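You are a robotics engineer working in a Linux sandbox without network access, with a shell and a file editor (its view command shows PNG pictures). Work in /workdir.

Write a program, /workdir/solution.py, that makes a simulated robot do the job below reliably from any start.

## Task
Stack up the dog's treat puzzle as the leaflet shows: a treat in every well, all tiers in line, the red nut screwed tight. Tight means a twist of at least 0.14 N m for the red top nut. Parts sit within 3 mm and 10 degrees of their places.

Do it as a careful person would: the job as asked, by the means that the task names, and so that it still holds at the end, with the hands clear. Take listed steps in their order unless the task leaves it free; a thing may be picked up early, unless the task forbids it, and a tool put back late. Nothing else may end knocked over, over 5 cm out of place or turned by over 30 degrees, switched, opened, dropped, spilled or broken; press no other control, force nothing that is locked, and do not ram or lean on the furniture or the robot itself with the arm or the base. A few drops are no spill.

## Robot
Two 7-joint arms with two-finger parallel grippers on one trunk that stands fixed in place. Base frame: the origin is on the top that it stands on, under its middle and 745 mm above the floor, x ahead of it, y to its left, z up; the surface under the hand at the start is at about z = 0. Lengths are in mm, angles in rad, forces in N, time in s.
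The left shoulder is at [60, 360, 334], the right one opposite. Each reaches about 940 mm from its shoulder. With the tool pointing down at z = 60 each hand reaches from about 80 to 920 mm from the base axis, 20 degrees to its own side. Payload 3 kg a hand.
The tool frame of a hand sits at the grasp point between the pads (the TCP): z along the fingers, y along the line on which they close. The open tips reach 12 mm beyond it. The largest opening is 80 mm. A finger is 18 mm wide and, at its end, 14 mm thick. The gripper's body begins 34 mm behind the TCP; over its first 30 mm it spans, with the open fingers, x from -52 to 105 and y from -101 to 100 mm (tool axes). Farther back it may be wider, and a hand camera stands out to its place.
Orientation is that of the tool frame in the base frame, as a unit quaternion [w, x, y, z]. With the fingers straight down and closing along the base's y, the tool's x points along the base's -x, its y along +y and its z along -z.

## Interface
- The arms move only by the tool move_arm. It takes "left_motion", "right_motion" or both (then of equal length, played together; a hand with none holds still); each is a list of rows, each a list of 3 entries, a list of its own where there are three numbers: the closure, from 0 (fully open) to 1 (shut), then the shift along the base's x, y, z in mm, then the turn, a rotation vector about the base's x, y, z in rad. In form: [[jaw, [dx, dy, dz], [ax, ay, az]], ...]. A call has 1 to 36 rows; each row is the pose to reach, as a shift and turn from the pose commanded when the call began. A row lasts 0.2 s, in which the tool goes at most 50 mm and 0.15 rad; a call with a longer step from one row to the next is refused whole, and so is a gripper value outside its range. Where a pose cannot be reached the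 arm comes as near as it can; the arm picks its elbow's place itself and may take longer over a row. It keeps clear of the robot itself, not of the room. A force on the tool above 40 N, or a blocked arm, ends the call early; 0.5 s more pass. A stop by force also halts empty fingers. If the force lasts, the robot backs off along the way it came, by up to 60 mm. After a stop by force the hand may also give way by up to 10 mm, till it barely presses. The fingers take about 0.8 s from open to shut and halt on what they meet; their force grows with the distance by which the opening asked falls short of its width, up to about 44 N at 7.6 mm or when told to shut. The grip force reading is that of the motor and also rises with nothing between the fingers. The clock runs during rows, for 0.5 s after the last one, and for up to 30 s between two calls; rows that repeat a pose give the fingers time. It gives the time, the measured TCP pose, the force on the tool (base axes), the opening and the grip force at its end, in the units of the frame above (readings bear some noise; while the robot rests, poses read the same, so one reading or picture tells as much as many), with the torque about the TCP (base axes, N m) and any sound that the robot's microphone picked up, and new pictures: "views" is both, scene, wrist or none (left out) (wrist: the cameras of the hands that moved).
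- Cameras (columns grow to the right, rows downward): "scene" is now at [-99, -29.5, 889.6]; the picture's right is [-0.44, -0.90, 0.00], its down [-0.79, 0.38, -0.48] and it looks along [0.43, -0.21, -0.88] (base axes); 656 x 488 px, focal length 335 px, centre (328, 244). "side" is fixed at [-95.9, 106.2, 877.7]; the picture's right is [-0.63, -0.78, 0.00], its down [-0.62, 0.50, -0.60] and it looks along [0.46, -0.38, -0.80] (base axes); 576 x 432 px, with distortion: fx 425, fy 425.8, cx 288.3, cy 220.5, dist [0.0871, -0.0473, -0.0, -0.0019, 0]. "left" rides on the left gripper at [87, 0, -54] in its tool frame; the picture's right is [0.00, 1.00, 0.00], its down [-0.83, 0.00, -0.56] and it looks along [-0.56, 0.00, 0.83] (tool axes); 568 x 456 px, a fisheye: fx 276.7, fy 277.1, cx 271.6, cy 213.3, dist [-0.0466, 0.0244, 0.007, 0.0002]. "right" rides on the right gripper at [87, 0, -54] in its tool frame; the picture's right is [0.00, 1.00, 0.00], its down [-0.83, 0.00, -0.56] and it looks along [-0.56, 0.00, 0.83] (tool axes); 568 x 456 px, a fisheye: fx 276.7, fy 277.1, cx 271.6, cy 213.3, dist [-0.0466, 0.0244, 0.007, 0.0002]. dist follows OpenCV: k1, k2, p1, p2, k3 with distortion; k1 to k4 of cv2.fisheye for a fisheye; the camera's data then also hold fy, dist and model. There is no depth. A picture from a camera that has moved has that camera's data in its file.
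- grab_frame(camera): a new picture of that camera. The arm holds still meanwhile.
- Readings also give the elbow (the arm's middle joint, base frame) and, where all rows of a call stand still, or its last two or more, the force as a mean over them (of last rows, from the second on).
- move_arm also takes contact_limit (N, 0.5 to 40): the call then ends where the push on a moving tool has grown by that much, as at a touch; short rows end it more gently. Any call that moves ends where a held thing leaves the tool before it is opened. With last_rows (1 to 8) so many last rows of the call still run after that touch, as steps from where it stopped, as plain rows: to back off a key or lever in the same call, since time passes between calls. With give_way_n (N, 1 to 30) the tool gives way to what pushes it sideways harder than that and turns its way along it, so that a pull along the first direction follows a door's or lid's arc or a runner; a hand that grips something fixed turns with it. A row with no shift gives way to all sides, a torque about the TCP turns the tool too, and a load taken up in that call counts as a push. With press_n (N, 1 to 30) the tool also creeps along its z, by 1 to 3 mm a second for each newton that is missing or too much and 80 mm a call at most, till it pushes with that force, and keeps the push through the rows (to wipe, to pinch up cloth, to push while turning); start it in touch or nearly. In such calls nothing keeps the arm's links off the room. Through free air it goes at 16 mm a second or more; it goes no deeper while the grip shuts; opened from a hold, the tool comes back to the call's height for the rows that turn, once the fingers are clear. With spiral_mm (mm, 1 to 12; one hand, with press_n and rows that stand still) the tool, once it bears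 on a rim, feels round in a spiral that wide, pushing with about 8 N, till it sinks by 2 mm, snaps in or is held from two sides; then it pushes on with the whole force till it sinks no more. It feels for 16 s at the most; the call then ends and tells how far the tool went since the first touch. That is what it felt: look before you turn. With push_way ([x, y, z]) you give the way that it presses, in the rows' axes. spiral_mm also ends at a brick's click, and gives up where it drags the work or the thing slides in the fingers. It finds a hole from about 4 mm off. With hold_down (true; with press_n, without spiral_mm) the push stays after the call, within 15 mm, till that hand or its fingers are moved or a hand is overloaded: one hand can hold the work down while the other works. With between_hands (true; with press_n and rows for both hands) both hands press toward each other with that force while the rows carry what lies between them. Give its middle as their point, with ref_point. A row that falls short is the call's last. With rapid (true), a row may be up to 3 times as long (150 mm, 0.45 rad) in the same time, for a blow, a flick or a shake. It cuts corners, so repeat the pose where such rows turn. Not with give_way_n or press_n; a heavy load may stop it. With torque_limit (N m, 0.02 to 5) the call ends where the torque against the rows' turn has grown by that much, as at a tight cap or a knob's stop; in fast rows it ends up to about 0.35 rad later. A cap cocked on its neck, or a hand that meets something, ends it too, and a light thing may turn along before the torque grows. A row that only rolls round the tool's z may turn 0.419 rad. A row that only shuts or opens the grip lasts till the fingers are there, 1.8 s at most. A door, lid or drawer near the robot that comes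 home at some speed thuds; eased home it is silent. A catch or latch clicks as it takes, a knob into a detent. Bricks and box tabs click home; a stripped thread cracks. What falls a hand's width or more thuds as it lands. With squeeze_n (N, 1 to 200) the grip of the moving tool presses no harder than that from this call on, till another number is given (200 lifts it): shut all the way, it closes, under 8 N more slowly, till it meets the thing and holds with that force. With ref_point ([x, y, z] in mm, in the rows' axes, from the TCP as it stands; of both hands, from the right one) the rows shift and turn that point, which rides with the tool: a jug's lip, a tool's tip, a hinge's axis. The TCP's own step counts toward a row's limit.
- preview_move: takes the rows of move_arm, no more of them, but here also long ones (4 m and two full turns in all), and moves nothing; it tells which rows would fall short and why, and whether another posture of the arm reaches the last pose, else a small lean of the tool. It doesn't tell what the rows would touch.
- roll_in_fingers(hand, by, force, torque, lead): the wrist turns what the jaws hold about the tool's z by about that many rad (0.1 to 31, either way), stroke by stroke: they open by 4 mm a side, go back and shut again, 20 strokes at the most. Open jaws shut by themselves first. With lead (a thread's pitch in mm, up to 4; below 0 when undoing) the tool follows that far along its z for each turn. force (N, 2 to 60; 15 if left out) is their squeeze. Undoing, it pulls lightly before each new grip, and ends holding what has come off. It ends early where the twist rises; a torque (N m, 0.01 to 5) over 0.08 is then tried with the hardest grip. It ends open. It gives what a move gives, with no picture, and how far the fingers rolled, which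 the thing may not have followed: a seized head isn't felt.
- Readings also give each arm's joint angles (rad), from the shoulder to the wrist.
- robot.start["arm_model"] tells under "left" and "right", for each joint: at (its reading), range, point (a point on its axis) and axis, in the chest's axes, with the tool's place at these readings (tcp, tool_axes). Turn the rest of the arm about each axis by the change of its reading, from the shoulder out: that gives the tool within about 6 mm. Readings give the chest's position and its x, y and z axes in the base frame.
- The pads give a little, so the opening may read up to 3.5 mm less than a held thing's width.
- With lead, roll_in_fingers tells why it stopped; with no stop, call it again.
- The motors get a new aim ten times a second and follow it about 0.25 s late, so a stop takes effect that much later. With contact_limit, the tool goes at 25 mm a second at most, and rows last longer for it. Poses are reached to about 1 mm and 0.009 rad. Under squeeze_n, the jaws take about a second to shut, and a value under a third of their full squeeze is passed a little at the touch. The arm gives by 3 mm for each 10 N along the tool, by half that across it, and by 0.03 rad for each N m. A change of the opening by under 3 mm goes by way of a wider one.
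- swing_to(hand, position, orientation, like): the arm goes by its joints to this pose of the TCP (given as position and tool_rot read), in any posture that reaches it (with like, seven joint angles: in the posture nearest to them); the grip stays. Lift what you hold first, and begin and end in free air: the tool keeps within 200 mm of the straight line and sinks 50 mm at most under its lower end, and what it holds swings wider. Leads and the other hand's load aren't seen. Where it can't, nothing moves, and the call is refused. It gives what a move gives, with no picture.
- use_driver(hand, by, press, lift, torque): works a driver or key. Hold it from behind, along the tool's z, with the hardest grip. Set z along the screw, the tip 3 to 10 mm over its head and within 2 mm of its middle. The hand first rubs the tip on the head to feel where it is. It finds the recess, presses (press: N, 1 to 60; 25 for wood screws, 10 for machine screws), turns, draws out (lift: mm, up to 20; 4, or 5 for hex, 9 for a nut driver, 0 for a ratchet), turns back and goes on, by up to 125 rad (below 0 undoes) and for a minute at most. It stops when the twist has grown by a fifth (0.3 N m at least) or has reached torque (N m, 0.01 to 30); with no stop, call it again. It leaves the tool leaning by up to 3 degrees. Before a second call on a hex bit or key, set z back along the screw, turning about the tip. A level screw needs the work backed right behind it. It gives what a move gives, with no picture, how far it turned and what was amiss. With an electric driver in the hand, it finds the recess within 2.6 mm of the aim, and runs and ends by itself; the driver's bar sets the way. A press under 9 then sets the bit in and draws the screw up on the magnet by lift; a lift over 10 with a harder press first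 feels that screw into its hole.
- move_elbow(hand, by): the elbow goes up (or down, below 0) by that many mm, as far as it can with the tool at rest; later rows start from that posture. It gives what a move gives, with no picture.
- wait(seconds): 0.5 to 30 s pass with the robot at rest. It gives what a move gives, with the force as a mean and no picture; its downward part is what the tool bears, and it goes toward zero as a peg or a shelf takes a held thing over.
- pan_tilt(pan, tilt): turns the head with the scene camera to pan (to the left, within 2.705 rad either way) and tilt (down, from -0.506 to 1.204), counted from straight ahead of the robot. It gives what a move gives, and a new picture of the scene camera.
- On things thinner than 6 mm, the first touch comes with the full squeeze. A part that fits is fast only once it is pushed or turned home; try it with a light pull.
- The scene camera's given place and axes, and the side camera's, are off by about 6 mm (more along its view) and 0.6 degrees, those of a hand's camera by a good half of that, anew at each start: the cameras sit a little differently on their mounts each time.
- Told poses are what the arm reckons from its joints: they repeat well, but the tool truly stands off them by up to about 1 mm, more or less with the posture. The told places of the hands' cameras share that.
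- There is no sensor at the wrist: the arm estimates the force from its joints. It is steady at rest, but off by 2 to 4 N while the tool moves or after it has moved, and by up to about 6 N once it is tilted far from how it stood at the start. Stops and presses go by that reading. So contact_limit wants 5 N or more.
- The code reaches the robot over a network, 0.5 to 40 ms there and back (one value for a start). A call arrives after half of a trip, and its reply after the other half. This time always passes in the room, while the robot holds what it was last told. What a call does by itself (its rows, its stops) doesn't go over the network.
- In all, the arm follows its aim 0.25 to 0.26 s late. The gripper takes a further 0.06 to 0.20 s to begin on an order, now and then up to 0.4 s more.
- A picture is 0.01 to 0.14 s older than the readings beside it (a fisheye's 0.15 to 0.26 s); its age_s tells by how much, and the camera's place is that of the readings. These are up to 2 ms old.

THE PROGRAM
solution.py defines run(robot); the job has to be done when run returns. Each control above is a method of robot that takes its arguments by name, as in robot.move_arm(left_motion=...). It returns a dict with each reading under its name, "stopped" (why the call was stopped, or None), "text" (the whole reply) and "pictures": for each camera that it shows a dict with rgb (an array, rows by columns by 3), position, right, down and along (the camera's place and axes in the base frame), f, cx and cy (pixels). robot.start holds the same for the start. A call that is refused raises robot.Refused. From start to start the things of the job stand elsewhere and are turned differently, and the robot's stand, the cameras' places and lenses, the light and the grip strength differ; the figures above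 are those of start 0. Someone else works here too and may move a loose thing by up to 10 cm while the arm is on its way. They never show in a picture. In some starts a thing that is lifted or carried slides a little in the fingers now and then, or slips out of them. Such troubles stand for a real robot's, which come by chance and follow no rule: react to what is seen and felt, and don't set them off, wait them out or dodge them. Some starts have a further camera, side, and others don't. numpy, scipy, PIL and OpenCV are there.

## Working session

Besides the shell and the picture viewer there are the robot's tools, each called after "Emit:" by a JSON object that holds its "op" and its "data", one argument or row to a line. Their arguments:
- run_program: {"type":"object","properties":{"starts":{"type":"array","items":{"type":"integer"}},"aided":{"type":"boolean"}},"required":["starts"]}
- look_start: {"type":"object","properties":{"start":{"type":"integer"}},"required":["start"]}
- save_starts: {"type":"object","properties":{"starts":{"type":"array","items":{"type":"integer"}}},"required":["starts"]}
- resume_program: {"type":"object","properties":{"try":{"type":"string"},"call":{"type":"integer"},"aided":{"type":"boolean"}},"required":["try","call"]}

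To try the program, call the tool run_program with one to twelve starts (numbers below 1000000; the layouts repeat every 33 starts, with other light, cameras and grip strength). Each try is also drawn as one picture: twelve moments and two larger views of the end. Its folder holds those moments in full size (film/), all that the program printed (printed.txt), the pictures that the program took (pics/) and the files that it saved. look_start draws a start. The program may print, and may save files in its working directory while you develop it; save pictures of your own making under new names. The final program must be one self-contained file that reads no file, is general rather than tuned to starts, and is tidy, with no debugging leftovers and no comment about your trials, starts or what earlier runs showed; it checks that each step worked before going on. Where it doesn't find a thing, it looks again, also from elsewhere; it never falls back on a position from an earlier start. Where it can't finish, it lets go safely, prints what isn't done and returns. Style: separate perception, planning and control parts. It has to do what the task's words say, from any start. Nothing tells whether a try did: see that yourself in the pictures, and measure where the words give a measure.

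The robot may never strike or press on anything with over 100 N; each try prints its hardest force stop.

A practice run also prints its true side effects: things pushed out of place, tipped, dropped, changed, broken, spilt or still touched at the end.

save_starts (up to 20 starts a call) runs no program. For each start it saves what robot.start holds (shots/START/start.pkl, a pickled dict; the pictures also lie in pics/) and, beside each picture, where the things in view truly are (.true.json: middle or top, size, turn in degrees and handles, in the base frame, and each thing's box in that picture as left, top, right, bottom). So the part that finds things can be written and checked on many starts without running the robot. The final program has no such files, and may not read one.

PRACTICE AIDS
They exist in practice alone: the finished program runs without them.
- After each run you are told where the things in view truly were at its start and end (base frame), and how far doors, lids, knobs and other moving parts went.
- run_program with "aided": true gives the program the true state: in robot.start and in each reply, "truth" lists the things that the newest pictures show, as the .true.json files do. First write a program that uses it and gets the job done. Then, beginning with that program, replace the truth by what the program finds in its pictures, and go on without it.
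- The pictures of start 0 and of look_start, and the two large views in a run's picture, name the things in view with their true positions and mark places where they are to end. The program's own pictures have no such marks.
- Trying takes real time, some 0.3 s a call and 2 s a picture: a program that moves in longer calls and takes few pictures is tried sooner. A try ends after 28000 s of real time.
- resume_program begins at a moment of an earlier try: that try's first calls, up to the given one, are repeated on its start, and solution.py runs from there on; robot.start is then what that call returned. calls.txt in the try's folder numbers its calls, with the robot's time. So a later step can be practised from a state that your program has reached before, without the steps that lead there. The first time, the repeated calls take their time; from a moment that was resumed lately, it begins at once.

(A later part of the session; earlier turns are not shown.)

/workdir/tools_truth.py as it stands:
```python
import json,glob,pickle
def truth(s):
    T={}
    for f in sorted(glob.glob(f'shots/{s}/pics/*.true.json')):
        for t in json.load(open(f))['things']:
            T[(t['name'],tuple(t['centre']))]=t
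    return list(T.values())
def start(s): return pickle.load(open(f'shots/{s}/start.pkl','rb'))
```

```bash
cd /workdir && cat src/c_plan.py
```

```text
# ======================================================================================
# Planning
# ======================================================================================

def tool_axes(yaw, pitch=0.0):
    """Fingers down, the camera looking toward yaw; pitch lifts the camera's side."""
    return about_z(yaw) @ np.diag([-1.0, 1.0, -1.0]) @ about_y(pitch)


def balls(points, radius=0.0):
    points = np.asarray(points, float).reshape(-1, 3)
    return np.column_stack([points, np.broadcast_to(radius, len(points))])


class Arm:
    """The kinematics of one arm."""
    UPPER, FORE, WRIST = np.array([82.5, 0, 316]), np.array([-82.5, 0, 384]), np.array([-88.0, 0, 207])
    RADII = np.array([62, 62, 68, 68, 62, 62, 62, 60, 55, 55, 55, 55], float)

    def __init__(self, start, hand):
        model = start["arm_model"][hand]
        self.shoulder = np.add(model["point"][0], start["chest position"])
        self.low, self.high = np.array(model["range"], float).T
        self.signs = np.ones(7)
        self.signs[::2] = np.sign(model["axis"][0][2])

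    def chain(self, posture):
        """The tool's pose, and balls that enclose the links."""
        q = np.asarray(posture) * self.signs
        upper = about_z(q[0]) @ about_y(q[1]) @ about_z(q[2])
        fore = upper @ about_y(q[3])
        last = fore @ about_z(q[4]) @ about_y(q[5])
        elbow = self.shoulder + upper @ self.UPPER
        wrist = elbow + fore @ self.FORE
        pivot = about_z(q[0]) @ (0, 58, 0)
        centres = [self.shoulder + pivot, self.shoulder - pivot,
                   self.shoulder + upper @ (0, 0, 120), self.shoulder + upper @ (0, 0, 220),
                   elbow + upper @ (0, 50, 0), elbow + upper @ (0, -50, 0),
                   elbow + fore @ (-82.5, 0, 110), elbow + fore @ (-82.5, 0, 240),
                   wrist + last @ (0, 50, 0), wrist + last @ (0, -50, 0),
                   wrist + last @ (-88, 0, -25), wrist + last @ (-88, 0, 45)]
        return frame(last @ about_z(q[6]), wrist + last @ self.WRIST), balls(centres, self.RADII)

    def postures(self, tool):
        """Postures that give this tool pose, for a row of angles of the last joint."""
        q7 = np.linspace(self.low[6], self.high[6], 200) * self.signs[6]
        last = tool[:3, :3] @ about_z(-q7)
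        span = tool[:3, 3] - last @ self.WRIST - self.shoulder
        a, b = np.linalg.norm(self.UPPER), np.linalg.norm(self.FORE)
        straight = np.arctan2(self.UPPER[0], self.UPPER[2]) - np.arctan2(self.FORE[0], self.FORE[2])
        found = []
        with np.errstate(invalid="ignore"):
            q4 = straight + np.arccos(((span ** 2).sum(1) - a * a - b * b) / (2 * a * b))
            in_fore = about_y(-q4) @ self.UPPER + self.FORE
            in_last = np.einsum("nji,nj->ni", last, span)
            bend = np.arccos(in_fore[:, 2] / np.hypot(in_last[:, 0], in_last[:, 2]))
            for way in (1, -1):
                q6 = way * bend - np.arctan2(in_last[:, 0], in_last[:, 2])
                bent = np.einsum("nij,nj->ni", about_y(q6), in_last)
                q5 = np.arctan2(in_fore[:, 1], in_fore[:, 0]) - np.arctan2(bent[:, 1], bent[:, 0])
                upper = last @ about_y(-q6) @ about_z(-q5) @ about_y(-q4)
                for s in (1, -1):
                    q1 = np.arctan2(s * upper[:, 1, 2], s * upper[:, 0, 2])
                    q3 = np.arctan2(s * upper[:, 2, 1], -s * upper[:, 2, 0])
                    found.append(np.stack([q1, s * np.arccos(upper[:, 2, 2]), q3, q4, q5, q6, q7], 1))
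            q = (np.concatenate(found) * self.signs - self.low) % (2 * np.pi) + self.low
            return q[self.slack(q) > 0.06]

    def slack(self, postures):
        return np.minimum(postures - self.low, self.high - postures).min(-1)

    def strain(self, postures):
        """Low for a posture with the elbow up, a straight forearm and room in each joint."""
        room = np.minimum(postures - self.low, self.high - postures)
        crowded = (np.maximum(0.45 - room, 0) ** 2).sum(-1) * 9
        return crowded + 0.5 * np.abs(postures[..., 2]) + 0.4 * np.abs(postures[..., 4])

    def nearest(self, tool, posture):
        """The posture for a nearby tool pose that this one leads to, or None."""
        found = self.postures(tool)
        if not len(found):
            return None
        steps = np.linalg.norm(found - posture, axis=1)
        return found[steps.argmin()] if steps.min() < 1.2 else None

    def foot(self):
        x, y = self.shoulder[:2]
        plate = [(x + dx, y + dy, 0) for dx in range(-140, 41, 30) for dy in (-65, -30, 0, 30, 65)]
        column = [(x + dx, y, z) for z in range(30, 140, 35) for dx in (0, -50)]
        neck = [(x, y, z) for z in (170, 205, 240, 275)]
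        return np.vstack([balls(plate, 30), balls(column, 72), balls(neck, 66)])

    def body(self, posture):
        """Balls that enclose the whole arm and its hand."""
        tool, links = self.chain(posture)
        hand = [(0, y, z) for y in (-60, 0, 60) for z in (-20, -70, -125)] + [(70, 0, -70)]
        return np.vstack([links, balls(carry(tool, hand), 52)])


def trunk_balls():
    foot = [(36 * np.cos(a), 36 * np.sin(a), z) for a in np.arange(16) * np.pi / 8 for z in (12, 38)]
    plate = [(x, y, 96) for x in range(-114, 67, 12) for y in (-20, -7, 7, 20)]
    heights = np.arange(60, 880, 20)
    pole = np.stack([np.interp(heights, (120, 430, 890), (0, -70, -100)), 0 * heights, heights], 1)
    return np.vstack([balls(foot, 20), balls(plate, 11), balls(pole, np.where(heights < 90, 36, 26))])


def leaflet_balls():
    xs = np.linspace(-LEAFLET_WIDTH / 2, LEAFLET_WIDTH / 2, 29)
    sheet = [(x, LEAFLET_LEAN * t, LEAFLET_HEIGHT * t) for x in xs for t in np.linspace(0, 1, 21)]
    prop = [(x, y, z) for x in xs[[0, -1]] for y in np.linspace(20, LEAFLET_DEPTH, 10)
            for z in np.arange(0, min(y / LEAFLET_LEAN, 0.9) * LEAFLET_HEIGHT, 25)]
    return np.array(sheet + prop)


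class Obstacles:
    """Everything that one arm has to keep clear of, as balls over the board and the table."""
    PLENTY = 35.0
    SKINS = {shape: shape.skin() for shape in (TREAT, TIER, COVER, NUT, PLATE, BOSS)}
    LEAFLET = leaflet_balls()

    def __init__(self, world, robot_balls, without=None, stack=True):
        self.world = world
        tall = [robot_balls, balls(carry(world.leaflet, self.LEAFLET), 5)]
        for shape, offset in BASE[2:]:
            zs = np.arange(shape.height / 2 - shape.radius + 1, -shape.height / 2, -3.0)
            tall.append(balls(carry(world.base @ offset, np.outer(zs, UP)), shape.radius))
        solids = [(part.shape, part.pose) for part in world.parts
                  if part is not without and (stack or not part.seated)]
        if stack:
            solids += [(shape, world.base @ offset) for shape, offset in BASE[:2]]
        self.tall = np.vstack(tall)
        self.balls = np.vstack(tall + [balls(carry(pose, self.SKINS[shape])) for shape, pose in solids])

    def room(self, tool, boxes):
        """The least distance from boxes in the tool's frame to anything that stands on the table."""
        local, radii = (self.balls[:, :3] - tool[:3, 3]) @ tool[:3, :3], self.balls[:, 3]
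        out = np.maximum(boxes[:, 0].min(0) - local, local - boxes[:, 1].max(0))
        near = np.maximum(np.maximum(out[:, 0], out[:, 1]), out[:, 2]) < radii + self.PLENTY
        local = local[near].T[:, None]
        out = np.maximum(np.maximum(boxes[:, 0].T[..., None] - local, local - boxes[:, 1].T[..., None]), 0)
        return (np.sqrt((out * out).sum(0).min(0)) - radii[near]).min(initial=self.PLENTY)

    def height(self, tool, boxes):
        """The least height of boxes in the tool's frame over the board or the table."""
        corners = carry(tool, box_corners(boxes).reshape(-1, 3))
        return (corners[:, 2] - self.world.ground(corners, margin=2.0)).min()

    def room_for_links(self, links):
        moving = links[3:]
        distance = cdist(moving[:, :3], self.tall[:, :3]) - self.tall[:, 3]
        return min((distance.min(1) - moving[:, 3]).min(), (moving[:, 2] - moving[:, 3]).min() - 50)


@dataclass(frozen=True)
class Handling:
    """How a kind of part is gripped."""
    grip_height: float  # of the point between the pads, over the part's middle
    opening: float  # of the fingers as they come down
    squeeze: float  # N


HANDLING = {TREAT: Handling(4.5, 40, 6), TIER: Handling(-1, 68, 200),
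            COVER: Handling(1.5, 68, 200), NUT: Handling(0, 52, 15)}
PAD = 8.0  # from the TCP to the point between the pads
HOVER = 85.0
RELAY_COST = 6.0
LEVEL_ENOUGH = np.radians(10)
PITCH_RANGE = np.radians((-20, 45))
YAWS = np.arange(24) * np.pi / 12
PARKED = {"left": np.array([0.96, -0.7, 0, 2.5, 0, 1.34, 0.0]),
          "right": np.array([-1.2, -0.35, 0, 2.35, 0, 1.14, -0.8])}


@dataclass
class Reach:
    """A straight way in for one hand: it swings to the first pose and goes on to the last."""
    hand: str
    poses: list
    posture: np.ndarray
    cost: float


@dataclass
class Pick:
    part: Part
    reach: Reach
    to_seat: bool  # else the part has to be laid down and gripped anew
    cost: float


def other_hand(hand):
    return HANDS[1 - HANDS.index(hand)]


def raised(pose, by):
    return shift(z=by) @ pose


def load_box(shape, in_hand):
    points = carry(in_hand, shape.rims())
    return np.array([[points.min(0), points.max(0)]])


def cheapest(candidates, evaluate):
    """The cheapest result of evaluate, given (lower bound of the cost, candidate) pairs."""
    best = None
    for bound, candidate in sorted(candidates, key=lambda pair: pair[0]):
        if best is not None and bound >= best.cost - 0.45:
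            break
        result = evaluate(candidate)
        if result is not None:
            result.cost += bound
            if best is None or result.cost < best.cost:
                best = result
    return best


def grips(part):
    """(cost, (tool pose, the part's pose in the hand)) for the ways to take hold of a part."""
    shape, pose = part.shape, part.pose
    height = HANDLING[shape].grip_height
    found = []

    def add(cost, tool, settled):
        tool = tool @ shift(z=-PAD)
        found.append((cost, (tool, inverse(tool) @ settled)))

    if shape.half:
        roll = np.arctan2(pose[2, 1], abs(pose[2, 2]))
        for follow in (1.0, 0.4) if abs(roll) > 0.08 else (1.0,):
            settled = pose @ frame(turn((-(1 - follow) * roll, 0, 0)))
            for yaw in (0, np.pi):
                for offset in (0, 15, -15, 28, -28, 39, -39, 46, -46, 52, -52):
                    for pitch in np.radians((0, 15, -15, 30)):
                        grip = frame(tool_axes(yaw, pitch), (offset * np.cos(yaw), 0, height))
                        add(abs(offset) / 40 + 3 * abs(pitch) + 1 - follow, settled @ grip, settled)
    elif tilt_of(pose) < LEVEL_ENOUGH:
        for yaw in YAWS:
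            for pitch in np.radians((0, 15, -15, 30)):
                tool = frame(tool_axes(yaw, pitch), pose[:3, 3] + UP * height)
                add(4 * abs(pitch), tool, frame(about_z(yaw), pose[:3, 3]))
    else:
        lean = np.arctan2(pose[1, 2], pose[0, 2])
        for yaw in lean + np.radians((0, 180, 15, -15, 165, 195, 28, -28, 152, 208)):
            askew = wrap(lean - yaw, np.pi)
            settled = frame(about_z(-askew) @ pose[:3, :3], pose[:3, 3])
            for pitch in np.radians((0, -10, -18, 15, 30, 42)):
                tool = frame(tool_axes(yaw, pitch), pose[:3, 3] + UP * 1.5)
                left = abs(righting(inverse(tool) @ settled)[1])
                if left < max(np.radians(35), tilt_of(pose) - np.radians(50)):
                    add(abs(pitch) + 4 * left + 5 * abs(askew), tool, settled)
    return found


def righting(in_hand):
    """The tool's pitch that brings a held part nearest to level, and the tilt that is left."""
    needed = np.arctan2(in_hand[0, 2], -in_hand[2, 2])
    pitch = np.clip(needed, *PITCH_RANGE)
    return pitch, needed - pitch


def seat_poses(step, seat, in_hand):
    """Tool poses that hold a part at its seat, or over it where the fingers cannot follow."""
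    shape = SHAPES[step.kind]
    tools = [seat @ frame(about_z(yaw)) @ inverse(in_hand) for yaw in ((0, np.pi) if shape.half else YAWS)]
    if shape is not TREAT:
        return tools
    rim = seat[2, 3] - TREAT.height / 2 + WELL_DEPTH
    tips = box_corners(hand_boxes(2 * TREAT.radius)[:4]).reshape(-1, 3)
    return [raised(tool, rim + 1.5 - carry(tool, tips)[:, 2].min()) for tool in tools]


class Planner:
    """Chooses hands, grips, postures and routes. The idle arm is taken to be parked."""

    def __init__(self, start, world):
        self.world = world
        self.arms = {hand: Arm(start, hand) for hand in HANDS}
        self.stand = np.vstack([trunk_balls()] + [arm.foot() for arm in self.arms.values()])
        self.banned = []  # (hand, tool pose) that the robot failed to reach

    def obstacles(self, hand, without=None, idle=None, stack=True):
        other = other_hand(hand)
        body = self.arms[other].body(PARKED[other] if idle is None else idle)
        shoulder = balls(self.arms[hand].shoulder, 110)
        return Obstacles(self.world, np.vstack([self.stand, body, shoulder]), without, stack)

    def reach(self, hand, poses, boxes, obstacles, least=3.0):
        """The best posture for a straight way through these poses, or None."""
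        arm = self.arms[hand]
        if any(h == hand and np.abs(pose - poses[-1])[:3, :3].max() < 0.1 and apart(pose, poses[-1]) < 15
               for h, pose in self.banned):
            return None
        postures = arm.postures(poses[-1])
        if not len(postures) or obstacles.height(poses[-1], boxes) < 1.5:
            return None
        room = obstacles.PLENTY
        for share in (1.0, 0.8, 0.55, 0.3, 0.0) if len(poses) > 1 else (1.0,):
            tool = frame(poses[-1][:3, :3], poses[0][:3, 3] * (1 - share) + poses[-1][:3, 3] * share)
            room = min(room, obstacles.room(tool, boxes))
            if room < least:
                return None
        strain = arm.strain(postures)
        tried = []
        for index in np.argsort(strain):
            last = postures[index]
            if any(np.linalg.norm(last - before) < 0.35 for before in tried):
                continue
            if len(tried) == 8:
                break
            tried.append(last)
            first = arm.nearest(poses[0], last)
            if first is None:
                continue
            if min(obstacles.room_for_links(arm.chain(q)[1]) for q in (first, last)) > 5:
                cost = max(strain[index], arm.strain(first)) + 0.25 * max(0, least + 7 - room)
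                return Reach(hand, poses, first, cost)
        return None

    # ---- looking ----

    def viewpoint(self, hand, point, distance, unlike=()):
        """A pose from which the hand's camera looks down on a point, from a new side if it can."""
        obstacles, boxes = self.obstacles(hand), hand_boxes(FULL_OPENING)
        candidates = []
        for yaw in YAWS:
            for pitch in np.radians((34, 17, 0)):
                axes = tool_axes(yaw, pitch)
                camera = np.asarray(point) - axes @ CAMERA_AXIS * distance
                sight = np.linspace(camera, point, 12)[:7]
                if (cdist(sight, obstacles.tall[:, :3]) > obstacles.tall[:, 3] + 5).all():
                    alike = sum(max(0, np.cos(yaw - used) + 0.4) ** 2 for used in unlike)
                    candidates.append((0.6 - pitch + alike, frame(axes, camera - axes @ CAMERA_PLACE)))
        return cheapest(candidates, lambda tool: self.reach(hand, [tool], boxes, obstacles, least=30))

    # ---- picking and placing ----

    def grasp(self, hand, part, tool, obstacles):
        boxes = hand_boxes(HANDLING[part.shape].opening)
        return self.reach(hand, [raised(tool, HOVER), tool], boxes, obstacles)

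    def placing(self, hand, part, step, in_hand, near=None):
        """The way down to a step's seat with the part in the hand."""
        if abs(righting(in_hand)[0]) > np.radians(3 if part.shape is NUT else 20) and near is None:
            return None
        seat, obstacles = self.world.seat(step), self.obstacles(hand, part, stack=False)
        boxes = hand_boxes(2 * part.shape.radius + 10)
        clear = self.world.base[2, 3] + POST_TOP + 14
        candidates = []
        for tool in seat_poses(step, seat, in_hand):
            above = max(30.0, clear + part.shape.height / 2 - (tool @ in_hand)[2, 3])
            turning = 0 if near is None else np.linalg.norm(turn_between(near, tool))
            candidates.append((turning * (0.2 if near is None else 1.0), [raised(tool, above), tool]))
        return cheapest(candidates, lambda poses: self.reach(hand, poses, boxes, obstacles, least=2.0))

    def direct_pick(self, part, step, busy):
        """The best grip with which one hand can bring the part all the way to its seat."""
        if not part.shape.half and tilt_of(part.pose) > LEVEL_ENOUGH or tilt_of(part.pose) > 0.7:
            return None
        obstacles = {hand: self.obstacles(hand, part) for hand in HANDS}
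        placings = {}

        def evaluate(candidate):
            hand, tool, in_hand = candidate
            key = (hand, tuple(np.round(in_hand, 2).ravel() + 0.0))
            if key not in placings:
                placings[key] = self.placing(hand, part, step, in_hand)
            reach = placings[key] and self.grasp(hand, part, tool, obstacles[hand])
            return reach and Pick(part, reach, True, reach.cost + placings[key].cost)

        return cheapest([(cost + 0.3 * (hand != busy), (hand, *grip))
                         for hand in HANDS for cost, grip in grips(part)], evaluate)

    def any_pick(self, part, busy):
        obstacles = {hand: self.obstacles(hand, part) for hand in HANDS}

        def evaluate(candidate):
            reach = self.grasp(candidate[0], part, candidate[1], obstacles[candidate[0]])
            return reach and Pick(part, reach, False, reach.cost + RELAY_COST)

        return cheapest([(cost + 0.3 * (hand != busy), (hand, *grip))
                         for hand in HANDS for cost, grip in grips(part)], evaluate)

    def pick(self, parts, step, busy):
        """Which of these parts to take for a step, with which hand and how."""
        best = None
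        for part in sorted(parts, key=self.crowding):
            pick = self.direct_pick(part, step, busy)
            if pick is None or pick.cost > RELAY_COST:
                relay = self.any_pick(part, busy)
                pick = relay if pick is None or relay and relay.cost + 1 < pick.cost else pick
            if pick and (best is None or pick.cost < best.cost):
                best = pick
            if best and best.cost < 2.5:
                break
        return best

    def crowding(self, part):
        """The gap to the nearest large loose part, so that what lies in its way goes first."""
        return min((other.shape.outside(carry(inverse(other.pose), part.pose[:3, 3]))
                    for other in self.world.loose() if other.shape is not TREAT and other is not part),
                   default=0.0)

    def blocker(self, part):
        """The loose part that lies nearest to this one."""
        rims = carry(part.pose, part.shape.rims())
        gaps = [(other.shape.outside(carry(inverse(other.pose), rims)).min(), index)
                for index, other in enumerate(self.world.loose()) if other is not part]
        return self.world.loose()[min(gaps)[1]] if gaps and min(gaps)[0] < 60 else None

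    def laying(self, hand, part, in_hand, step=None):
        """The way down to a free spot on the board, from which the step can be done if one is given."""
        shape, world = part.shape, self.world
        obstacles = self.obstacles(hand, part)
        boxes = hand_boxes(2 * shape.radius + 12)
        pitch = righting(in_hand)[0]
        candidates = []
        for x in np.arange(-280, 281, 20):
            for y in np.arange(-130, 131, 20):
                spot = carry(world.board, (x, y, 0))
                near = obstacles.balls[np.linalg.norm(obstacles.balls[:, :2] - spot[:2], axis=1) < 260]
                near = near[near[:, 2] - near[:, 3] < 150]
                for yaw in YAWS[:12:2] if shape.half else (0.0,):
                    lying = level(*spot, yaw)
                    gap = (shape.outside(carry(inverse(lying), near[:, :3])) - near[:, 3]).min(initial=60)
                    inset = -world.off_board(carry(lying, shape.outline(12)[0])).max()
                    if gap > 14 and inset > (3 if shape.half else 25):
                        cost = 0.06 * max(0, 50 - gap) + apart(lying, world.base) / 400
                        candidates.append((cost, lying))
        for _, lying in sorted(candidates, key=lambda pair: pair[0])[:60]:
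            tools = []
            for yaw in (yaw_of(lying), yaw_of(lying) + np.pi) if shape.half else YAWS[::2]:
                tool = frame(tool_axes(yaw, pitch))
                held = tool @ in_hand
                lowest = carry(held, shape.rims())[:, 2].min()
                tool[:3, 3] = lying[:3, 3] - (held[0, 3], held[1, 3], lowest - 0.5)
                tools.append((0.0, [raised(tool, 45), tool]))
            reach = cheapest(tools, lambda poses: self.reach(hand, poses, boxes, obstacles, least=5))
            if reach and reach.cost < 4 and (step is None or self.leads_on(part, lying, step, hand)):
                return reach
        return None

    def leads_on(self, part, lying, step, hand):
        pose = part.pose
        part.pose = raised(lying, part.shape.height / 2)
        pick = self.direct_pick(part, step, hand)
        part.pose = pose
        return pick is not None and pick.cost < RELAY_COST

    # ---- getting there ----

    def routes(self, hand, start, goal, boxes, obstacles):
        """Lists of postures to swing through that keep clear of things, the lowest first."""
        arm = self.arms[hand]
        ends = [arm.chain(start)[0], arm.chain(goal)[0]]
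        needed = [min(20.0, 0.7 * obstacles.room(tool, boxes)) for tool in ends]
        known = {}

        def exit_of(end, height, aside):
            """The posture that a free leg leads to from one end, with the tool turned as it is there."""
            rise = max(0.0, height - ends[end][2, 3])
            key = (end, round(rise), aside)
            if key not in known:
                posture = first = (start, goal)[end]
                if rise > 15 or any(aside):
                    for share in (0.33, 0.67, 1.0):
                        if posture is not None:
                            posture = arm.nearest(shift(*np.multiply((*aside, rise), share)) @ ends[end], posture)
                    if posture is not None and not self.leg_is_free(arm, first, posture, boxes, obstacles, needed[end]):
                        posture = None
                known[key] = posture
            return known[key]

        asides = [(0, 0)] + [(round(far * np.cos(a)), round(far * np.sin(a)))
                             for far in (90, 170) for a in np.arange(6) * np.pi / 3]
        heights = min(tool[2, 3] for tool in ends) + np.array([0, 40, 80, 130, 190, 260, 340])
        choices = [(height + 1.2 * (np.hypot(*out) + np.hypot(*back)) + 300 * via, height, out, back, via)
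                   for height in heights for out in asides for back in asides for via in (False, True)]
        tried = set()
        for _, height, out, back, via in sorted(choices):
            tops = exit_of(0, height, out), exit_of(1, height, back)
            key = (id(tops[0]), id(tops[1]), via)
            if tops[0] is None or tops[1] is None or key in tried:
                continue
            tried.add(key)
            middle = [tops[0], *[PARKED[hand]] * via, tops[1]]
            if all(self.leg_is_free(arm, a, b, boxes, obstacles, min(needed)) for a, b in zip(middle, middle[1:])):
                stops = [start, *middle, goal]
                yield [b for a, b in zip(stops, stops[1:]) if a is not b]
            if len(tried) > 600:
                return

    @staticmethod
    def leg_is_free(arm, start, goal, boxes, obstacles, needed):
        ends = np.array([arm.chain(q)[0][:3, 3] for q in (start, goal)])
        line = np.linspace(*ends, 20)
        count = int(np.clip(np.abs(goal - start).max() / 0.07 + np.linalg.norm(ends[1] - ends[0]) / 30, 4, 60))
        postures = np.linspace(start, goal, count + 2)[1:-1]
        for q in (*postures[::4], *np.delete(postures, np.s_[::4], 0)):
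            tool, links = arm.chain(q)
            if (tool[2, 3] < ends[:, 2].min() - 40 or np.linalg.norm(line - tool[:3, 3], axis=1).min() > 185
                    or obstacles.height(tool, boxes) < 20 or obstacles.room(tool, boxes) < needed
                    or obstacles.room_for_links(links) < 0):
                return False
        return True
```

```bash
cd /workdir && cat collect.py devlog.py devworld.py lg.py devsee.py plantest.py t_survey.py; ls runs shots | head -100
```

```text
def qpose(p,q): return frame(Rotation.from_quat([*q[1:],q[0]]).as_matrix(),p)
def run(robot):
    S=[robot.start]; w=truth_world(robot.start['truth']); P=Planner(robot.start,w)
    post=lambda h:np.array(S[0][h+'_joint angles'])
    def go(h,goal):
        for k,rt in zip(range(2),P.routes(h,post(h),goal,hand_boxes(80),P.obstacles(h,idle=post(other_hand(h))))):
            try:
                for q in rt:
                    T=P.arms[h].chain(q)[0]; x,y,z,ww=Rotation.from_matrix(T[:3,:3]).as_quat(); t0=S[0]['clock']
                    S[0]=robot.swing_to(hand=h,position=T[:3,3].tolist(),orientation=[ww,x,y,z],like=q.tolist())
                    e=np.abs(post(h)-q).max()
                    if e>.15: print('  posture off',h,np.round(q,2),np.round(post(h),2))
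                return True
            except robot.Refused:
                A=P.arms[h].chain(post(h))[0]; o=P.obstacles(h)
                print('   ',h,np.round(post(h),2),np.round(q,2),np.round(T[:3,3]),round(o.room(T,hand_boxes(80))),round(o.room_for_links(P.arms[h].chain(q)[1])))
                try: print('    ',robot.preview_move(**{h+'_motion':[[0,(T-A)[:3,3].tolist(),turn_between(A,T).tolist()]]})['text'][:260])
                except robot.Refused: pass
        print('no route',h); return False
    def look(h,pt,d,used):
        r=P.viewpoint(h,pt,d,used)
        if r is None: print('no view',h,np.round(pt)); return
        if go(h,r.posture):
            used.append(yaw_of(r.poses[0])+np.pi); S[0]=robot.wait(seconds=.5); o=robot.grab_frame(camera=h)
            for p in truth_world(o['truth']+[t for t in robot.start['truth'] if not kind_of(t)]).parts:
                if all(apart(p.pose,k.pose)>15 for k in w.parts): w.parts.append(p)
    go('left',PARKED['left']); go('right',PARKED['right']); robot.grab_frame(camera='scene')
    for h,pts in (('right',[(230,-20),(110,-170),(40,0)]),('left',[(-40,-120),(-10,20),(-230,-20)])):
        used=[]
        for x,y in pts: look(h,carry(w.board,(x,y,0)),310,used)
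        odd=[p for p in w.parts if (tilt_of(p.pose)>.1) and (np.linalg.norm(p.pose[:2,3]-(60,360))<760)==(h=='left')]
        odd=[p for p in odd if not p.shape.half][:2]+[p for p in odd if p.shape.half][:1]
        for p in odd:
            u=[]
            for k in range(1 if p.shape.half else 2): look(h,p.pose[:3,3],175,u)
        go(h,PARKED[h])
    print('clock',S[0]['clock'])


# ---- development only ----
import pickle as _pickle, time as _time
class _Logged:
    def __init__(s,robot):
        s._r=robot; s.start=robot.start; s.Refused=robot.Refused; s.log=[('start',{},robot.start)]
    def __getattr__(s,name):
        f=getattr(s._r,name)
        def call(**k):
            try: o=f(**k)
            except s.Refused as e:
                s.log.append((name,k,('refused',str(e)))); print('   !refused',name,str(e)[:200]); raise
            s.log.append((name,k,o))
            if o.get('stopped'): print('   !',name,str(o['stopped'])[:150])
            return o
        return call
_run=run
def run(robot):
    r=_Logged(robot); t=_time.time()
    try: _run(r)
    finally:
        _pickle.dump(r.log,open('log.pkl','wb')); print('real',round(_time.time()-t),'s; began',round(t)%100000,'calls',len(r.log))
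# builds a World from a truth list (development only)
def kind_of(t):
    n=t['name']
    for k in ('treat','teal','orange','purple','yellow','red'):
        if k in n.split(): return k
def truth_world(T):
    g=lambda n:[t for t in T if t['name']==n][0]
    b=g('white toy board'); board=level(*b['centre'][:2],10,np.radians(b['yaw']))
    b=g('puzzle base'); base=level(*b['centre'][:2],10,np.radians(b['yaw']))
    b=g('puzzle leaflet'); leaf=level(*b['centre'][:2],0,np.radians(b['yaw']))@shift(y=-96.5)
    w=World(board,base,leaf)
    for t in T:
        k=kind_of(t)
        if not k: continue
        sh=SHAPES[k]; c=np.array(t['centre'],float); tl=np.radians(t['tilt']); yw=np.radians(t['yaw'])
        if t['tilt']<2: P=level(c[0],c[1],float(w.ground(c,2))+sh.height/2 if c[2]<45 else c[2],yw)
        else:
            best=None
            for a in np.arange(0,2*np.pi,.05):
                R=turn(tl*np.array([np.cos(a),np.sin(a),0])); R=R@about_z(yw); R=about_z(yw-yaw_of(R))@R
                Q=frame(R,c); pts=carry(Q,sh.skin(3)); e=pts[:,2]-w.ground(pts)
                sc=abs(e.min())+abs(pts[:,2].min()-t['foot_top_z'][0])*.5
                if best is None or sc<best[0]: best=(sc,Q)
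            P=best[1]
        w.parts.append(Part(k,P))
    return w
import pickle,glob
def load(run): return pickle.load(open(glob.glob(f'runs/{run}*/log.pkl')[0] if '_' not in run else f'runs/{run}/log.pkl','rb'))
def pics(L):
    out=[]; st=None
    for i,(n,k,o) in enumerate(L):
        if isinstance(o,tuple): continue
        if 'left_position' in o: st=o
        if n=='start': continue
        for c,p in (o.get('pictures') or {}).items(): out.append(dict(i=i,cam=c,pic=p,state=st,truth=o.get('truth')))
    return out
if __name__=='__main__':
    import sys,cv2; from mont import mont
    P=pics(load(sys.argv[1])); idx=eval(sys.argv[2]); ims=[]
    for i in idx:
        if i<len(P):
            im=P[i]['pic']['rgb'][:400 if P[i]['cam']!='scene' else 488,:,::-1].copy(); cv2.putText(im,f"{i} {P[i]['cam'][0]} c{P[i]['i']}",(3,25),0,.9,(0,0,255),2); ims.append(im if P[i]['cam']!='scene' else cv2.resize(im,(538,400)))
    mont(ims,'v/a.png',int(sys.argv[3]),float(sys.argv[4])); print(len(P),'pictures')
from lg import *
def qpose(p,q): return frame(Rotation.from_quat([*q[1:],q[0]]).as_matrix(),p)
def mkview(e,cams):
    c=e['cam']; st=e['state']
    return View(e['pic'],cams[c]) if c=='scene' else View(e['pic'],cams[c],qpose(st[c+'_position'],st[c+'_tool_rot']),st[c+'_opening'])
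def draw(view,bodies,scale=2,box=None,layer=None):
    im=view.rgb[...,::-1] if layer is None else cv2.cvtColor((np.clip(view.layer(layer),0,1)*255).astype(np.uint8),cv2.COLOR_GRAY2BGR)
    im=cv2.resize(np.where(view.clear[...,None]>0,im,im//2),None,fx=scale,fy=scale,interpolation=cv2.INTER_CUBIC)
    for b in bodies:
        for shape,place,layer in b.pieces:
            for name,P,t,o in prism_edges(shape,b.pose@place,view.pose[:3,3],layer,3):
                for u in (view.project(P)+.5)*scale-.5:
                    if 0<=u[0]<im.shape[1] and 0<=u[1]<im.shape[0]: cv2.circle(im,tuple((u*16).astype(int).tolist()),10,(0,255,0),-1,cv2.LINE_AA,4)
    if box is not None:
        c,r=box; u=(view.project(c)*scale).astype(int); im=cv2.getRectSubPix(im,(2*r,2*r),tuple(map(float,u)))
    return im
import sys,time,numpy as np
for f in ('src/a_head.py','src/c_plan.py','devworld.py','dbgplan.py'): exec(compile(open(f).read(),f,'exec'))
from tools_truth import truth,start
def desc(r): 
    T=r.poses[-1]; return f"{r.hand[0]} p{np.degrees(np.arcsin(T[2,0])):.0f} c{r.cost:.1f}"
for s in eval(sys.argv[1]):
    t0=time.time(); st=start(s); w=truth_world(truth(s)); P=Planner(st,w); busy='left'; out=[]; q={h:PARKED[h] for h in HANDS}
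    def go(r,boxes,without,tag):
        rt=next(P.routes(r.hand,q[r.hand],r.posture,boxes,P.obstacles(r.hand,without)),None)
        if rt is None:
            out.append('NOROUTE-'+tag)
        elif len(rt)>3: out.append('via')
        q[r.hand]=r.posture
    for step in leaflet_steps():
        for k in range(4):
            if not w.loose(step.kind): out.append('missing'); break
            pk=P.pick(w.loose(step.kind),step,busy)
            if pk is None and len(sys.argv)>2: why_pick(P,w.loose(step.kind)[0])
            if pk is None: out.append(f'NOPICK {step.kind} {[np.round(p.pose[:3,3]) for p in w.loose(step.kind)]}'); w.parts.remove(w.loose(step.kind)[0]); break
            h=pk.reach.hand
            if h!=busy: go(Reach(busy,[],PARKED[busy],0),hand_boxes(50),None,'park')
            busy=h; go(pk.reach,hand_boxes(60),None,'pick')
            G=inverse(pk.reach.poses[-1])@pk.part.pose; bx=np.vstack([hand_boxes(50),load_box(pk.part.shape,G)])
            if pk.to_seat:
                pl=P.placing(h,pk.part,step,G)
                if pl is None: out.append('noplace?')
                else: go(pl,bx,pk.part,'place')
                if pk.cost>3.5 or abs(pk.reach.poses[-1][2,0])>.3: out.append(f'[{step.kind} {np.round(pk.part.pose[:2,3])} {desc(pk.reach)} > {desc(pl) if pl else None} x{G[0,3]:.0f}]')
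                else: out.append(h[0])
                pk.part.pose=w.seat(step); pk.part.seated=True; break
            la=P.laying(h,pk.part,G,step)
            out.append(f'[RELAY {step.kind} {np.round(pk.part.pose[:2,3])} t{np.degrees(tilt_of(pk.part.pose)):.0f} {desc(pk.reach)} > {desc(la) if la else "NOLAY"}]')
            if la is None: w.parts.remove(pk.part); break
            go(la,bx,pk.part,'lay'); H=la.poses[-1]@G; pk.part.pose=level(H[0,3],H[1,3],10+pk.part.shape.height/2,yaw_of(H))
    print(s,f'{time.time()-t0:.0f}s',' '.join(out),flush=True)
import sys,time,numpy as np,glob,pickle
for f in ('src/a_head.py','src/b_see.py','devworld.py','devsee.py'): exec(compile(open(f).read(),f,'exec'))
np.set_printoptions(precision=1,suppress=True,linewidth=200)
def survey(run):
    L=load(run); cams={c:Camera() for c in ('scene','left','right')}
    w=find_stage(View(L[0][2]['pictures']['scene'],cams['scene']))
    E=[e for e in pics(L) if e['cam']!='scene']; O=[e for e in E if e['pic']['position'][2]>240]; V=[mkview(e,cams) for e in O]
    ok=settle_stage(w,V); w.parts=find_parts(w,V); return L,cams,w,E,O,V,ok
if __name__=='__main__':
  runs=sorted(glob.glob('runs/01[34]_*'))
  for run in eval('runs'+sys.argv[1]):
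    t=time.time(); L,cams,w,E,O,V,ok=survey(run[5:])
    from tools_truth import truth; T=truth_world(truth(int(run.split('start')[1])%33))
    e=lambda a,b:f"{(a-b)[:2,3]} {np.degrees(wrap(yaw_of(a)-yaw_of(b),np.pi)):.1f}"
    print(run[9:],len(V),ok,'board',e(w.board,T.board),'base',e(w.base,T.base),'leaf',e(w.leaflet,T.leaflet),'mounts',cams['left'].mount.pose[:3,3],cams['right'].mount.pose[:3,3],f'{time.time()-t:.0f}s')
    out=[]
    for p in T.parts:
        c=[q for q in w.parts if q.kind==p.kind and apart(q.pose,p.pose)<15]
        if not c: out.append(f'MISS-{p.kind}{p.pose[:2,3]}'); continue
        q=c[0]; w.parts.remove(q); a,b=np.degrees([tilt_of(p.pose),min(tilt_of(q.pose),np.pi-tilt_of(q.pose))])
        out.append(f"{p.kind[:3]} {np.linalg.norm((p.pose-q.pose)[:3,3]):.1f} q{q.quality*100:.0f}"+(f" t{a:.0f}>{b:.0f}" if max(a,b)>1 else ''))
    print('   ',', '.join(out),*[f'EXTRA-{q.kind}{q.pose[:2,3]} q{q.quality:.2f}' for q in w.parts],flush=True)
runs:
002_start1
004_start0
005_start0
006_start0
007_start0
008_start0
009_start0
010_start0
011_start0
012_start0
013_start26
013_start5
014_start1
014_start16
014_start20
014_start21
014_start22
014_start29
014_start3
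014_start32
014_start6
014_start9

shots:
0
1
10
11
12
13
14
15
16
17
18
19
2
20
21
22
23
24
25
26
27
28
29
3
30
31
32
4
5
6
7
8
9
```

View /workdir/start0/pics/000_scene.png

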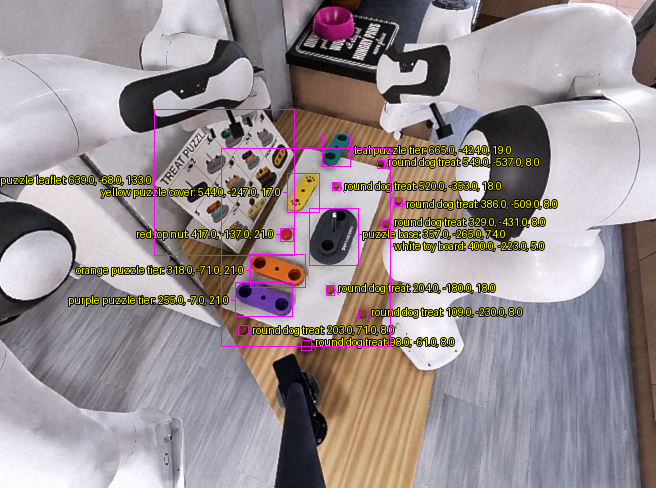

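```bash
cd /workdir && ls runs/011_start0 runs/012_start0; for r in 009 010 011 012; do echo == $r; tail -n 28 runs/${r}_start0/printed.txt | cut -c1-230; done; ls *.py
```

```text
runs/011_start0:
calls.txt
film
film.png
pics
printed.txt
solution.py

runs/012_start0:
calls.txt
film
film.png
pics
printed.txt
solution.py
== 009
left_tool_rot: [0.0, 0.952, -0.306, -0.007]
left_wrist_force: [-0.3, -2.6, 2.1]
left_moment: [0.43, -0.2, -0.06]
left_opening: 34.0
left_gripper_force: 44.2
left_joint angles: [0.552, 0.81, 0.717, 1.578, -0.59, 0.997, -2.316]
left_elbow: [262.9, 171.1, 507.1]
right_position: [560.3, -480.1, 260.2]
right_tool_rot: [-0.001, 0.0, 1.0, -0.001]
right_wrist_force: [-0.3, -0.6, -0.4]
right_moment: [0.06, -0.15, -0.1]
right_opening: 79.6
right_gripper_force: 0.0
right_joint angles: [0.061, -0.01, -0.295, 2.279, -0.007, 0.874, -0.23]
right_elbow: [136.9, -379.0, 650.9]
left joints allow a turn about the tool's z of: [1.396, -5.061]
chest position: [-0.1, -0.0, 334.0]
chest axes: [[1.0, 0.0, 0.0], [0.0, 1.0, 0.0], [0.0, 0.0, 1.0]]
head pan, tilt: [-0.45, 1.073]
stopped in row 4 (left hand): the torque grew by the amount asked; the commanded pose is now the measured one
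  TRUE red top nut [357.0, -265.0, 136.0] 40.0 0 [125.0, 148.0]
  TRUE yellow puzzle cover [357.0, -265.0, 117.0] 135.0 0 [110.0, 124.0]
  TRUE purple puzzle tier [357.0, -265.0, 99.0] 135.0 0 [88.0, 110.0]
  TRUE orange puzzle tier [357.0, -265.0, 77.0] -46.0 0 [66.0, 88.0]
  TRUE teal puzzle tier [357.0, -265.0, 55.0] 136.0 0 [44.0, 66.0]
  TRUE puzzle base [357.0, -265.0, 74.0] -45.0 0 [10.0, 137.0]
left grip 0 79.6 0.0 [-0.4, -1.5, 2.1] None t 281.7
left go [ 357.8 -264.9  225. ] err [-0.8 -0.2 -0.1]  None F [0.8, -0.8, 2.3] open 79.6 t 282.6
== 010
TQ 0.09 263.9 ['fingers rolled: 4.922', 'strokes: 4', 'stopped: the twist at the wrist rose to the torque asked for'] [('yellow', 135.0), ('red to', 58.0), ('puzzle', -45.0)]
TQ 0.14 277.6 ['fingers rolled: 0.035', 'strokes: 2', 'stopped: the twist at the wrist rose to the torque asked for'] [('yellow', 135.0), ('red to', 53.0), ('puzzle', -45.0)]
TQ 0.2 291.6 ['fingers rolled: 0.035', 'strokes: 2', 'stopped: the twist at the wrist rose to the torque asked for'] [('yellow', 135.0), ('red to', 46.0), ('puzzle', -45.0)]
TQ 0.25 305.5 ['fingers rolled: 0.035', 'strokes: 2', 'stopped: the twist at the wrist rose to the torque asked for'] [('yellow', 135.0), ('red to', 40.0), ('puzzle', -45.0)]
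TQ 0.3 321.8 ['fingers rolled: 0.506', 'strokes: 2', 'stopped: the twist at the wrist rose to the torque asked for'] [('yellow', 135.0), ('red to', 40.0), ('puzzle', -45.0)]
TQ 0.4 338.9 ['fingers rolled: 0.995', 'strokes: 2'] [('yellow', 135.0), ('red to', 40.0), ('puzzle', -45.0)]
TQ 0.5 355.8 ['fingers rolled: 0.995', 'strokes: 2'] [('yellow', 134.0), ('red to', 40.0), ('puzzle', -45.0)]
TQ 0.7 371.6 ['fingers rolled: 0.995', 'strokes: 2'] [('yellow', 134.0), ('red to', 40.0), ('puzzle', -45.0)]
TQ 1.0 387.2 ['fingers rolled: 0.995', 'strokes: 2'] [('yellow', 134.0), ('red to', 40.0), ('puzzle', -45.0)]
dict_keys(['stopped', 'text', 'clock', 'left_position', 'left_tool_rot', 'left_wrist_force', 'left_mean force', 'left_moment', 'left_opening', 'left_gripper_force', 'left_joint angles', 'left_elbow', 'right_position', 'right_tool_
== 011
left go [ 384.9 -290.8  161. ] err [ 0.8  0.9 -0.3] [ 0.006 -0.    -0.   ] None F [0.3, -1.0, -2.1] open 53.4 t 25.7
left go [ 382.3 -293.4  161. ] err [-0.3  0.1  0. ] [-0.002  0.001 -0.   ] None F [1.3, -0.1, 0.6] open 53.4 t 26.4
left go [ 382.3 -293.4  159. ] err [-0.3  0.2  0. ] [-0.002  0.001 -0.   ] None F [-0.5, 1.3, 0.0] open 53.4 t 27.1
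RES ('above', 0, -2.2) [ 0.3 -2.5] bottom 141.0 [-0.5, 1.3, 0.0] [355.0, -267.0, 152.0] 135.0 0  27.1
left go [ 382.3 -293.4  126. ] err [1.4 0.6 0.3] [ 0.003  0.001 -0.009] None F [3.4, 2.9, -0.6] open 53.4 t 28.9
RES down [-0.3 -0.7] bottom 108.3 [3.4, 2.9, -0.6] [357.0, -266.0, 120.0] 135.0 1  28.9
left go [ 382.3 -293.4  161. ] err [-0.9 -0.7 -0.4] [ 0.003 -0.003 -0.   ] None F [-0.1, -0.2, -0.4] open 53.4 t 30.1
left go [ 382.3 -290.3  161. ] err [-0.5 -0.8  0.5] [-0.006  0.     0.001] None F [0.8, -1.5, 0.6] open 53.4 t 30.8
left go [ 382.3 -290.3  159. ] err [0.6 0.3 0. ] [0.003 0.003 0.001] None F [0.9, -0.9, 0.9] open 53.4 t 31.5
RES ('above', 2.2, 0) [2.6 0.7] bottom 141.0 [0.9, -0.9, 0.9] [356.0, -263.0, 153.0] 135.0 1  31.5
left go [ 382.3 -290.3  126. ] err [ 1.4 -1.1  1.4] [-0.003 -0.007  0.001] None F [4.6, -5.8, 1.9] open 53.4 t 33.3
RES down [-0.4  0.5] bottom 109.4 [4.6, -5.8, 1.9] [357.0, -265.0, 121.0] 135.0 0  33.3
left go [ 382.3 -290.3  161. ] err [-2.   1.6 -2.2] [0.002 0.004 0.001] None F [0.9, -0.7, -1.8] open 53.4 t 34.4
left go [ 386.3 -289.4  161. ] err [ 0.7 -0.5  0.1] [-0.001  0.003  0.001] None F [0.3, -2.2, -0.5] open 53.4 t 35.1
left go [ 386.3 -289.4  159. ] err [-0.1 -0.1  0.7] [-0.001  0.003  0.001] None F [2.1, -2.0, -0.8] open 53.4 t 35.9
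left go [ 386.3 -289.4  126. ] err [-0.5 -0.7 14.3] [-0.001  0.003  0.001] stopped in row 1 (left hand): the force on the tool changed by as much as was asked; the commanded pose now lies on the row's line, as far along as the too
RES ('rim', 0, 3.5) [0.  2.3] bottom 122.3 [0.3, -0.4, 0.4] [359.0, -263.0, 134.0] 135.0 1 stopped in row 1 (left hand): the force on the tool changed  37.6
RES spiral [-0.3  1.4] bottom 44.2 [1.4, -1.4, 4.0] [357.0, -265.0, 55.0] 135.0 0  46.5
, tilt: [-0.45, 1.073]
left go [ 384.8 -291.1  165. ] err [-0.8  0.9 -2. ] [ 0.008 -0.001  0.001] None F [1.0, -1.5, -1.1] open 53.4 t 48.4
left go [ 384.6 -295.4  161. ] err [-0.1 -0.3 -0.6] [-0.001  0.003 -0.   ] None F [-0.1, -1.0, -0.6] open 53.4 t 49.1
left go [ 384.6 -295.4  159. ] err [ 0.1 -0.3  0. ] [-0.001  0.003 -0.   ] None F [-0.6, -2.0, -0.9] open 53.4 t 49.9
left go [ 384.6 -295.4  126. ] err [ 0.3  0.7 24.9] [ 0.  0. -0.] stopped in row 1 (left hand): the force on the tool changed by as much as was asked; the commanded pose now lies on the row's line, as far along as the tool got F [
RES ('rim', -3, -2) [-2.7 -1.3] bottom 132.9 [0.2, -0.7, -0.2] [358.0, -268.0, 144.0] 135.0 0 stopped in row 1 (left hand): the force on the tool changed  51.0
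RES spiral [-0.2 -0.5] bottom 53.5 [-0.6, -1.0, 0.0] [358.0, -265.0, 65.0] 133.0 1  60.8
, tilt: [-0.45, 1.073]
left go [ 383.8 -292.4  165. ] err [ 0.1 -0.4  0.4] [ 0.007  0.001 -0.   ] None F [-0.2, -3.1, 0.7] open 53.4 t 62.7
RES end [ 0.2 -0. ] bottom 147.4 [-0.2, -3.1, 0.7] [357.0, -266.0, 159.0] 135.0 1  62.7
== 012
ROLL 1.2 [357.2, -264.7, 154.2] [0.1, -1.3, 0.0] [0.21, 0.06, -0.1] 34.7 [1.264, 0.641, -0.162, 1.623, 0.124, 0.885, 1.466] None 81.7
  TRUE red top nut [357.0, -265.0, 147.0] -20.0 0 [135.0, 158.0]
ROLL -4.6 [357.5, -264.9, 152.9] [1.0, -2.4, 0.9] [0.04, -0.04, 0.1] 34.7 [0.599, 0.759, 0.651, 1.597, -0.531, 0.969, -2.756] None 84.9
  TRUE red top nut [357.0, -265.0, 145.0] 77.0 0 [134.0, 157.0]
left grip 0.42 46.6 0.1 [-0.1, 0.5, 0.5] None t 86.2
ROLL 4.6 [357.9, -264.4, 153.5] [-0.4, -2.2, 1.8] [0.25, 0.13, -0.1] 46.6 [1.271, 0.644, -0.173, 1.618, 0.134, 0.89, 1.471] None 89.1
left grip 1 35.4 11.9 [0.6, -2.3, -0.4] None t 91.0
ROLL -4.6 [356.8, -264.4, 152.6] [-0.5, 0.3, 0.7] [-0.1, 0.18, -0.08] 35.4 [0.595, 0.759, 0.656, 1.599, -0.536, 0.969, -2.763] None 93.9
  TRUE red top nut [357.0, -265.0, 143.0] 173.0 0 [132.0, 154.0]
left grip 0.42 46.2 0.1 [-1.2, -0.8, 1.3] None t 94.8
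ROLL 4.6 [356.8, -264.8, 152.3] [0.1, -1.2, 0.1] [0.09, 0.06, 0.03] 46.2 [1.271, 0.644, -0.171, 1.62, 0.134, 0.887, 1.471] None 97.8
left grip 1 35.4 12.1 [1.5, -4.8, 1.8] None t 99.3
ROLL -4.6 [357.4, -265.6, 151.7] [0.3, -1.0, 0.5] [-0.01, 0.09, 0.01] 35.4 [0.616, 0.756, 0.632, 1.592, -0.522, 0.969, -2.77] None 102.2
  TRUE red top nut [357.0, -265.0, 142.0] -91.0 0 [131.0, 153.0]
left grip 0.42 46.6 0.1 [0.1, -1.4, 1.9] None t 103.1
ROLL 4.6 [357.2, -265.7, 151.9] [-0.4, -2.0, 2.3] [0.15, 0.06, -0.04] 46.6 [1.26, 0.646, -0.159, 1.618, 0.129, 0.885, 1.477] None 106.0
left grip 1 35.4 12.0 [-0.6, -1.5, -0.3] None t 107.7
ROLL -4.6 [357.1, -264.6, 150.6] [-0.9, -1.1, 1.9] [0.16, 0.05, 0.02] 35.4 [0.613, 0.756, 0.635, 1.599, -0.525, 0.963, -2.77] None 110.6
  TRUE red top nut [357.0, -265.0, 141.0] 6.0 0 [130.0, 152.0]
left grip 0.42 46.2 0.0 [-0.4, -1.7, 1.7] None t 111.5
ROLL 4.6 [356.9, -265.1, 150.8] [-1.4, -1.9, 0.5] [0.14, -0.1, 0.1] 46.2 [1.267, 0.646, -0.166, 1.621, 0.129, 0.881, 1.475] None 114.4
left grip 1 34.7 12.0 [-0.6, -1.4, 1.0] None t 116.0
cam.py
collect.py
colstat.py
dbgplan.py
devlog.py
devsee.py
devworld.py
geo1.py
geo2.py
kin0.py
kin1.py
lg.py
lib0.py
lib1.py
mont.py
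ovl.py
plantest.py
showlog.py
solution.py
t_cal.py
t_ovl.py
t_stage.py
t_survey.py
tools_truth.py
```

```bash
cd /workdir && python3 -c "
from tools_truth import truth
for t in truth(0)[:30]:
    if 'teal' in t['name'] or 'nut' in t['name'] or 'base' in t['name'] or 'cover' in t['name']: print(t)
print([t['name'] for t in truth(0)])
"; cat mont.py dbgplan.py
```

```text
{'name': 'teal puzzle tier', 'centre': [665.0, -424.0, 19.0], 'size': [160.0, 54.0, 22.0], 'yaw': -49.0, 'tilt': 6, 'foot_top_z': [-1.0, 39.0], 'box': [252, 122, 279, 162]}
{'name': 'yellow puzzle cover', 'centre': [544.0, -247.0, 17.0], 'size': [160.0, 54.0, 14.0], 'yaw': 130.0, 'tilt': 0, 'foot_top_z': [10.0, 24.0], 'box': [224, 172, 255, 222]}
{'name': 'red top nut', 'centre': [417.0, -137.0, 21.0], 'size': [36.0, 36.0, 22.0], 'yaw': -88.0, 'tilt': 0, 'foot_top_z': [10.0, 33.0], 'box': [225, 241, 241, 258]}
{'name': 'puzzle base', 'centre': [357.0, -265.0, 74.0], 'size': [200.0, 120.0, 127.0], 'yaw': -45.0, 'tilt': 0, 'foot_top_z': [10.0, 137.0], 'box': [264, 205, 316, 275]}
['teal puzzle tier', 'orange puzzle tier', 'purple puzzle tier', 'yellow puzzle cover', 'round dog treat', 'round dog treat', 'round dog treat', 'round dog treat', 'round dog treat', 'round dog treat', 'round dog treat', 'round dog treat', 'red top nut', 'puzzle leaflet', 'puzzle base', 'white toy board']
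import cv2,sys,numpy as np
def mont(ims,out,cols=3,scale=1):
    ims=[cv2.resize(i,None,fx=scale,fy=scale,interpolation=cv2.INTER_CUBIC if scale>1 else cv2.INTER_AREA) if scale!=1 else i for i in ims]
    h=max(i.shape[0] for i in ims); w=max(i.shape[1] for i in ims)
    rows=(len(ims)+cols-1)//cols; M=np.zeros((rows*h,cols*w,3),np.uint8)
    for k,i in enumerate(ims): M[k//cols*h:k//cols*h+i.shape[0],k%cols*w:k%cols*w+i.shape[1]]=i
    cv2.imwrite(out,M)
if __name__=='__main__':
    mont([cv2.imread(f) for f in sys.argv[4:]],sys.argv[1],int(sys.argv[2]),float(sys.argv[3]))
def why_pick(P,part):
    np.set_printoptions(precision=1,suppress=True,linewidth=200)
    for hand in HANDS:
        obs=P.obstacles(hand,part); bx=hand_boxes(HANDLING[part.shape].opening); arm=P.arms[hand]; R=[]; TT=[]
        for c,(T,G) in grips(part):
            Q=arm.postures(T); lr=max([obs.room_for_links(arm.chain(q)[1]) for q in Q[::5]],default=-99); Q2=arm.postures(raised(T,85))
            R.append((min(obs.room(raised(T,z),bx) for z in (0,17,38,60,85)),obs.height(T,bx),len(Q2),lr,np.degrees(np.arcsin(T[2,0])),np.degrees(yaw_of(T)),G[0,3])); TT.append(T)
        R=np.array(R); k=np.argsort(-np.minimum(np.minimum(R[:,0],R[:,3]),R[:,1]+2))[0]
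        if R[k,3]==-99: continue
        T=TT[k]; w=min(((obs.room(raised(T,z),bx[i:i+1]),i,z) for z in (0,17,38,60,85) for i in range(len(bx))))
        L=carry(inverse(raised(T,w[2])),obs.balls[:,:3]); d=np.linalg.norm(np.maximum(np.maximum(bx[w[1],0]-L,L-bx[w[1],1]),0),axis=1)-obs.balls[:,3]
        print('  ',hand[0],part.kind,part.pose[:3,3],round(np.degrees(tilt_of(part.pose))),R[k],'box',w[1],'z',w[2],obs.balls[d.argmin()])
```

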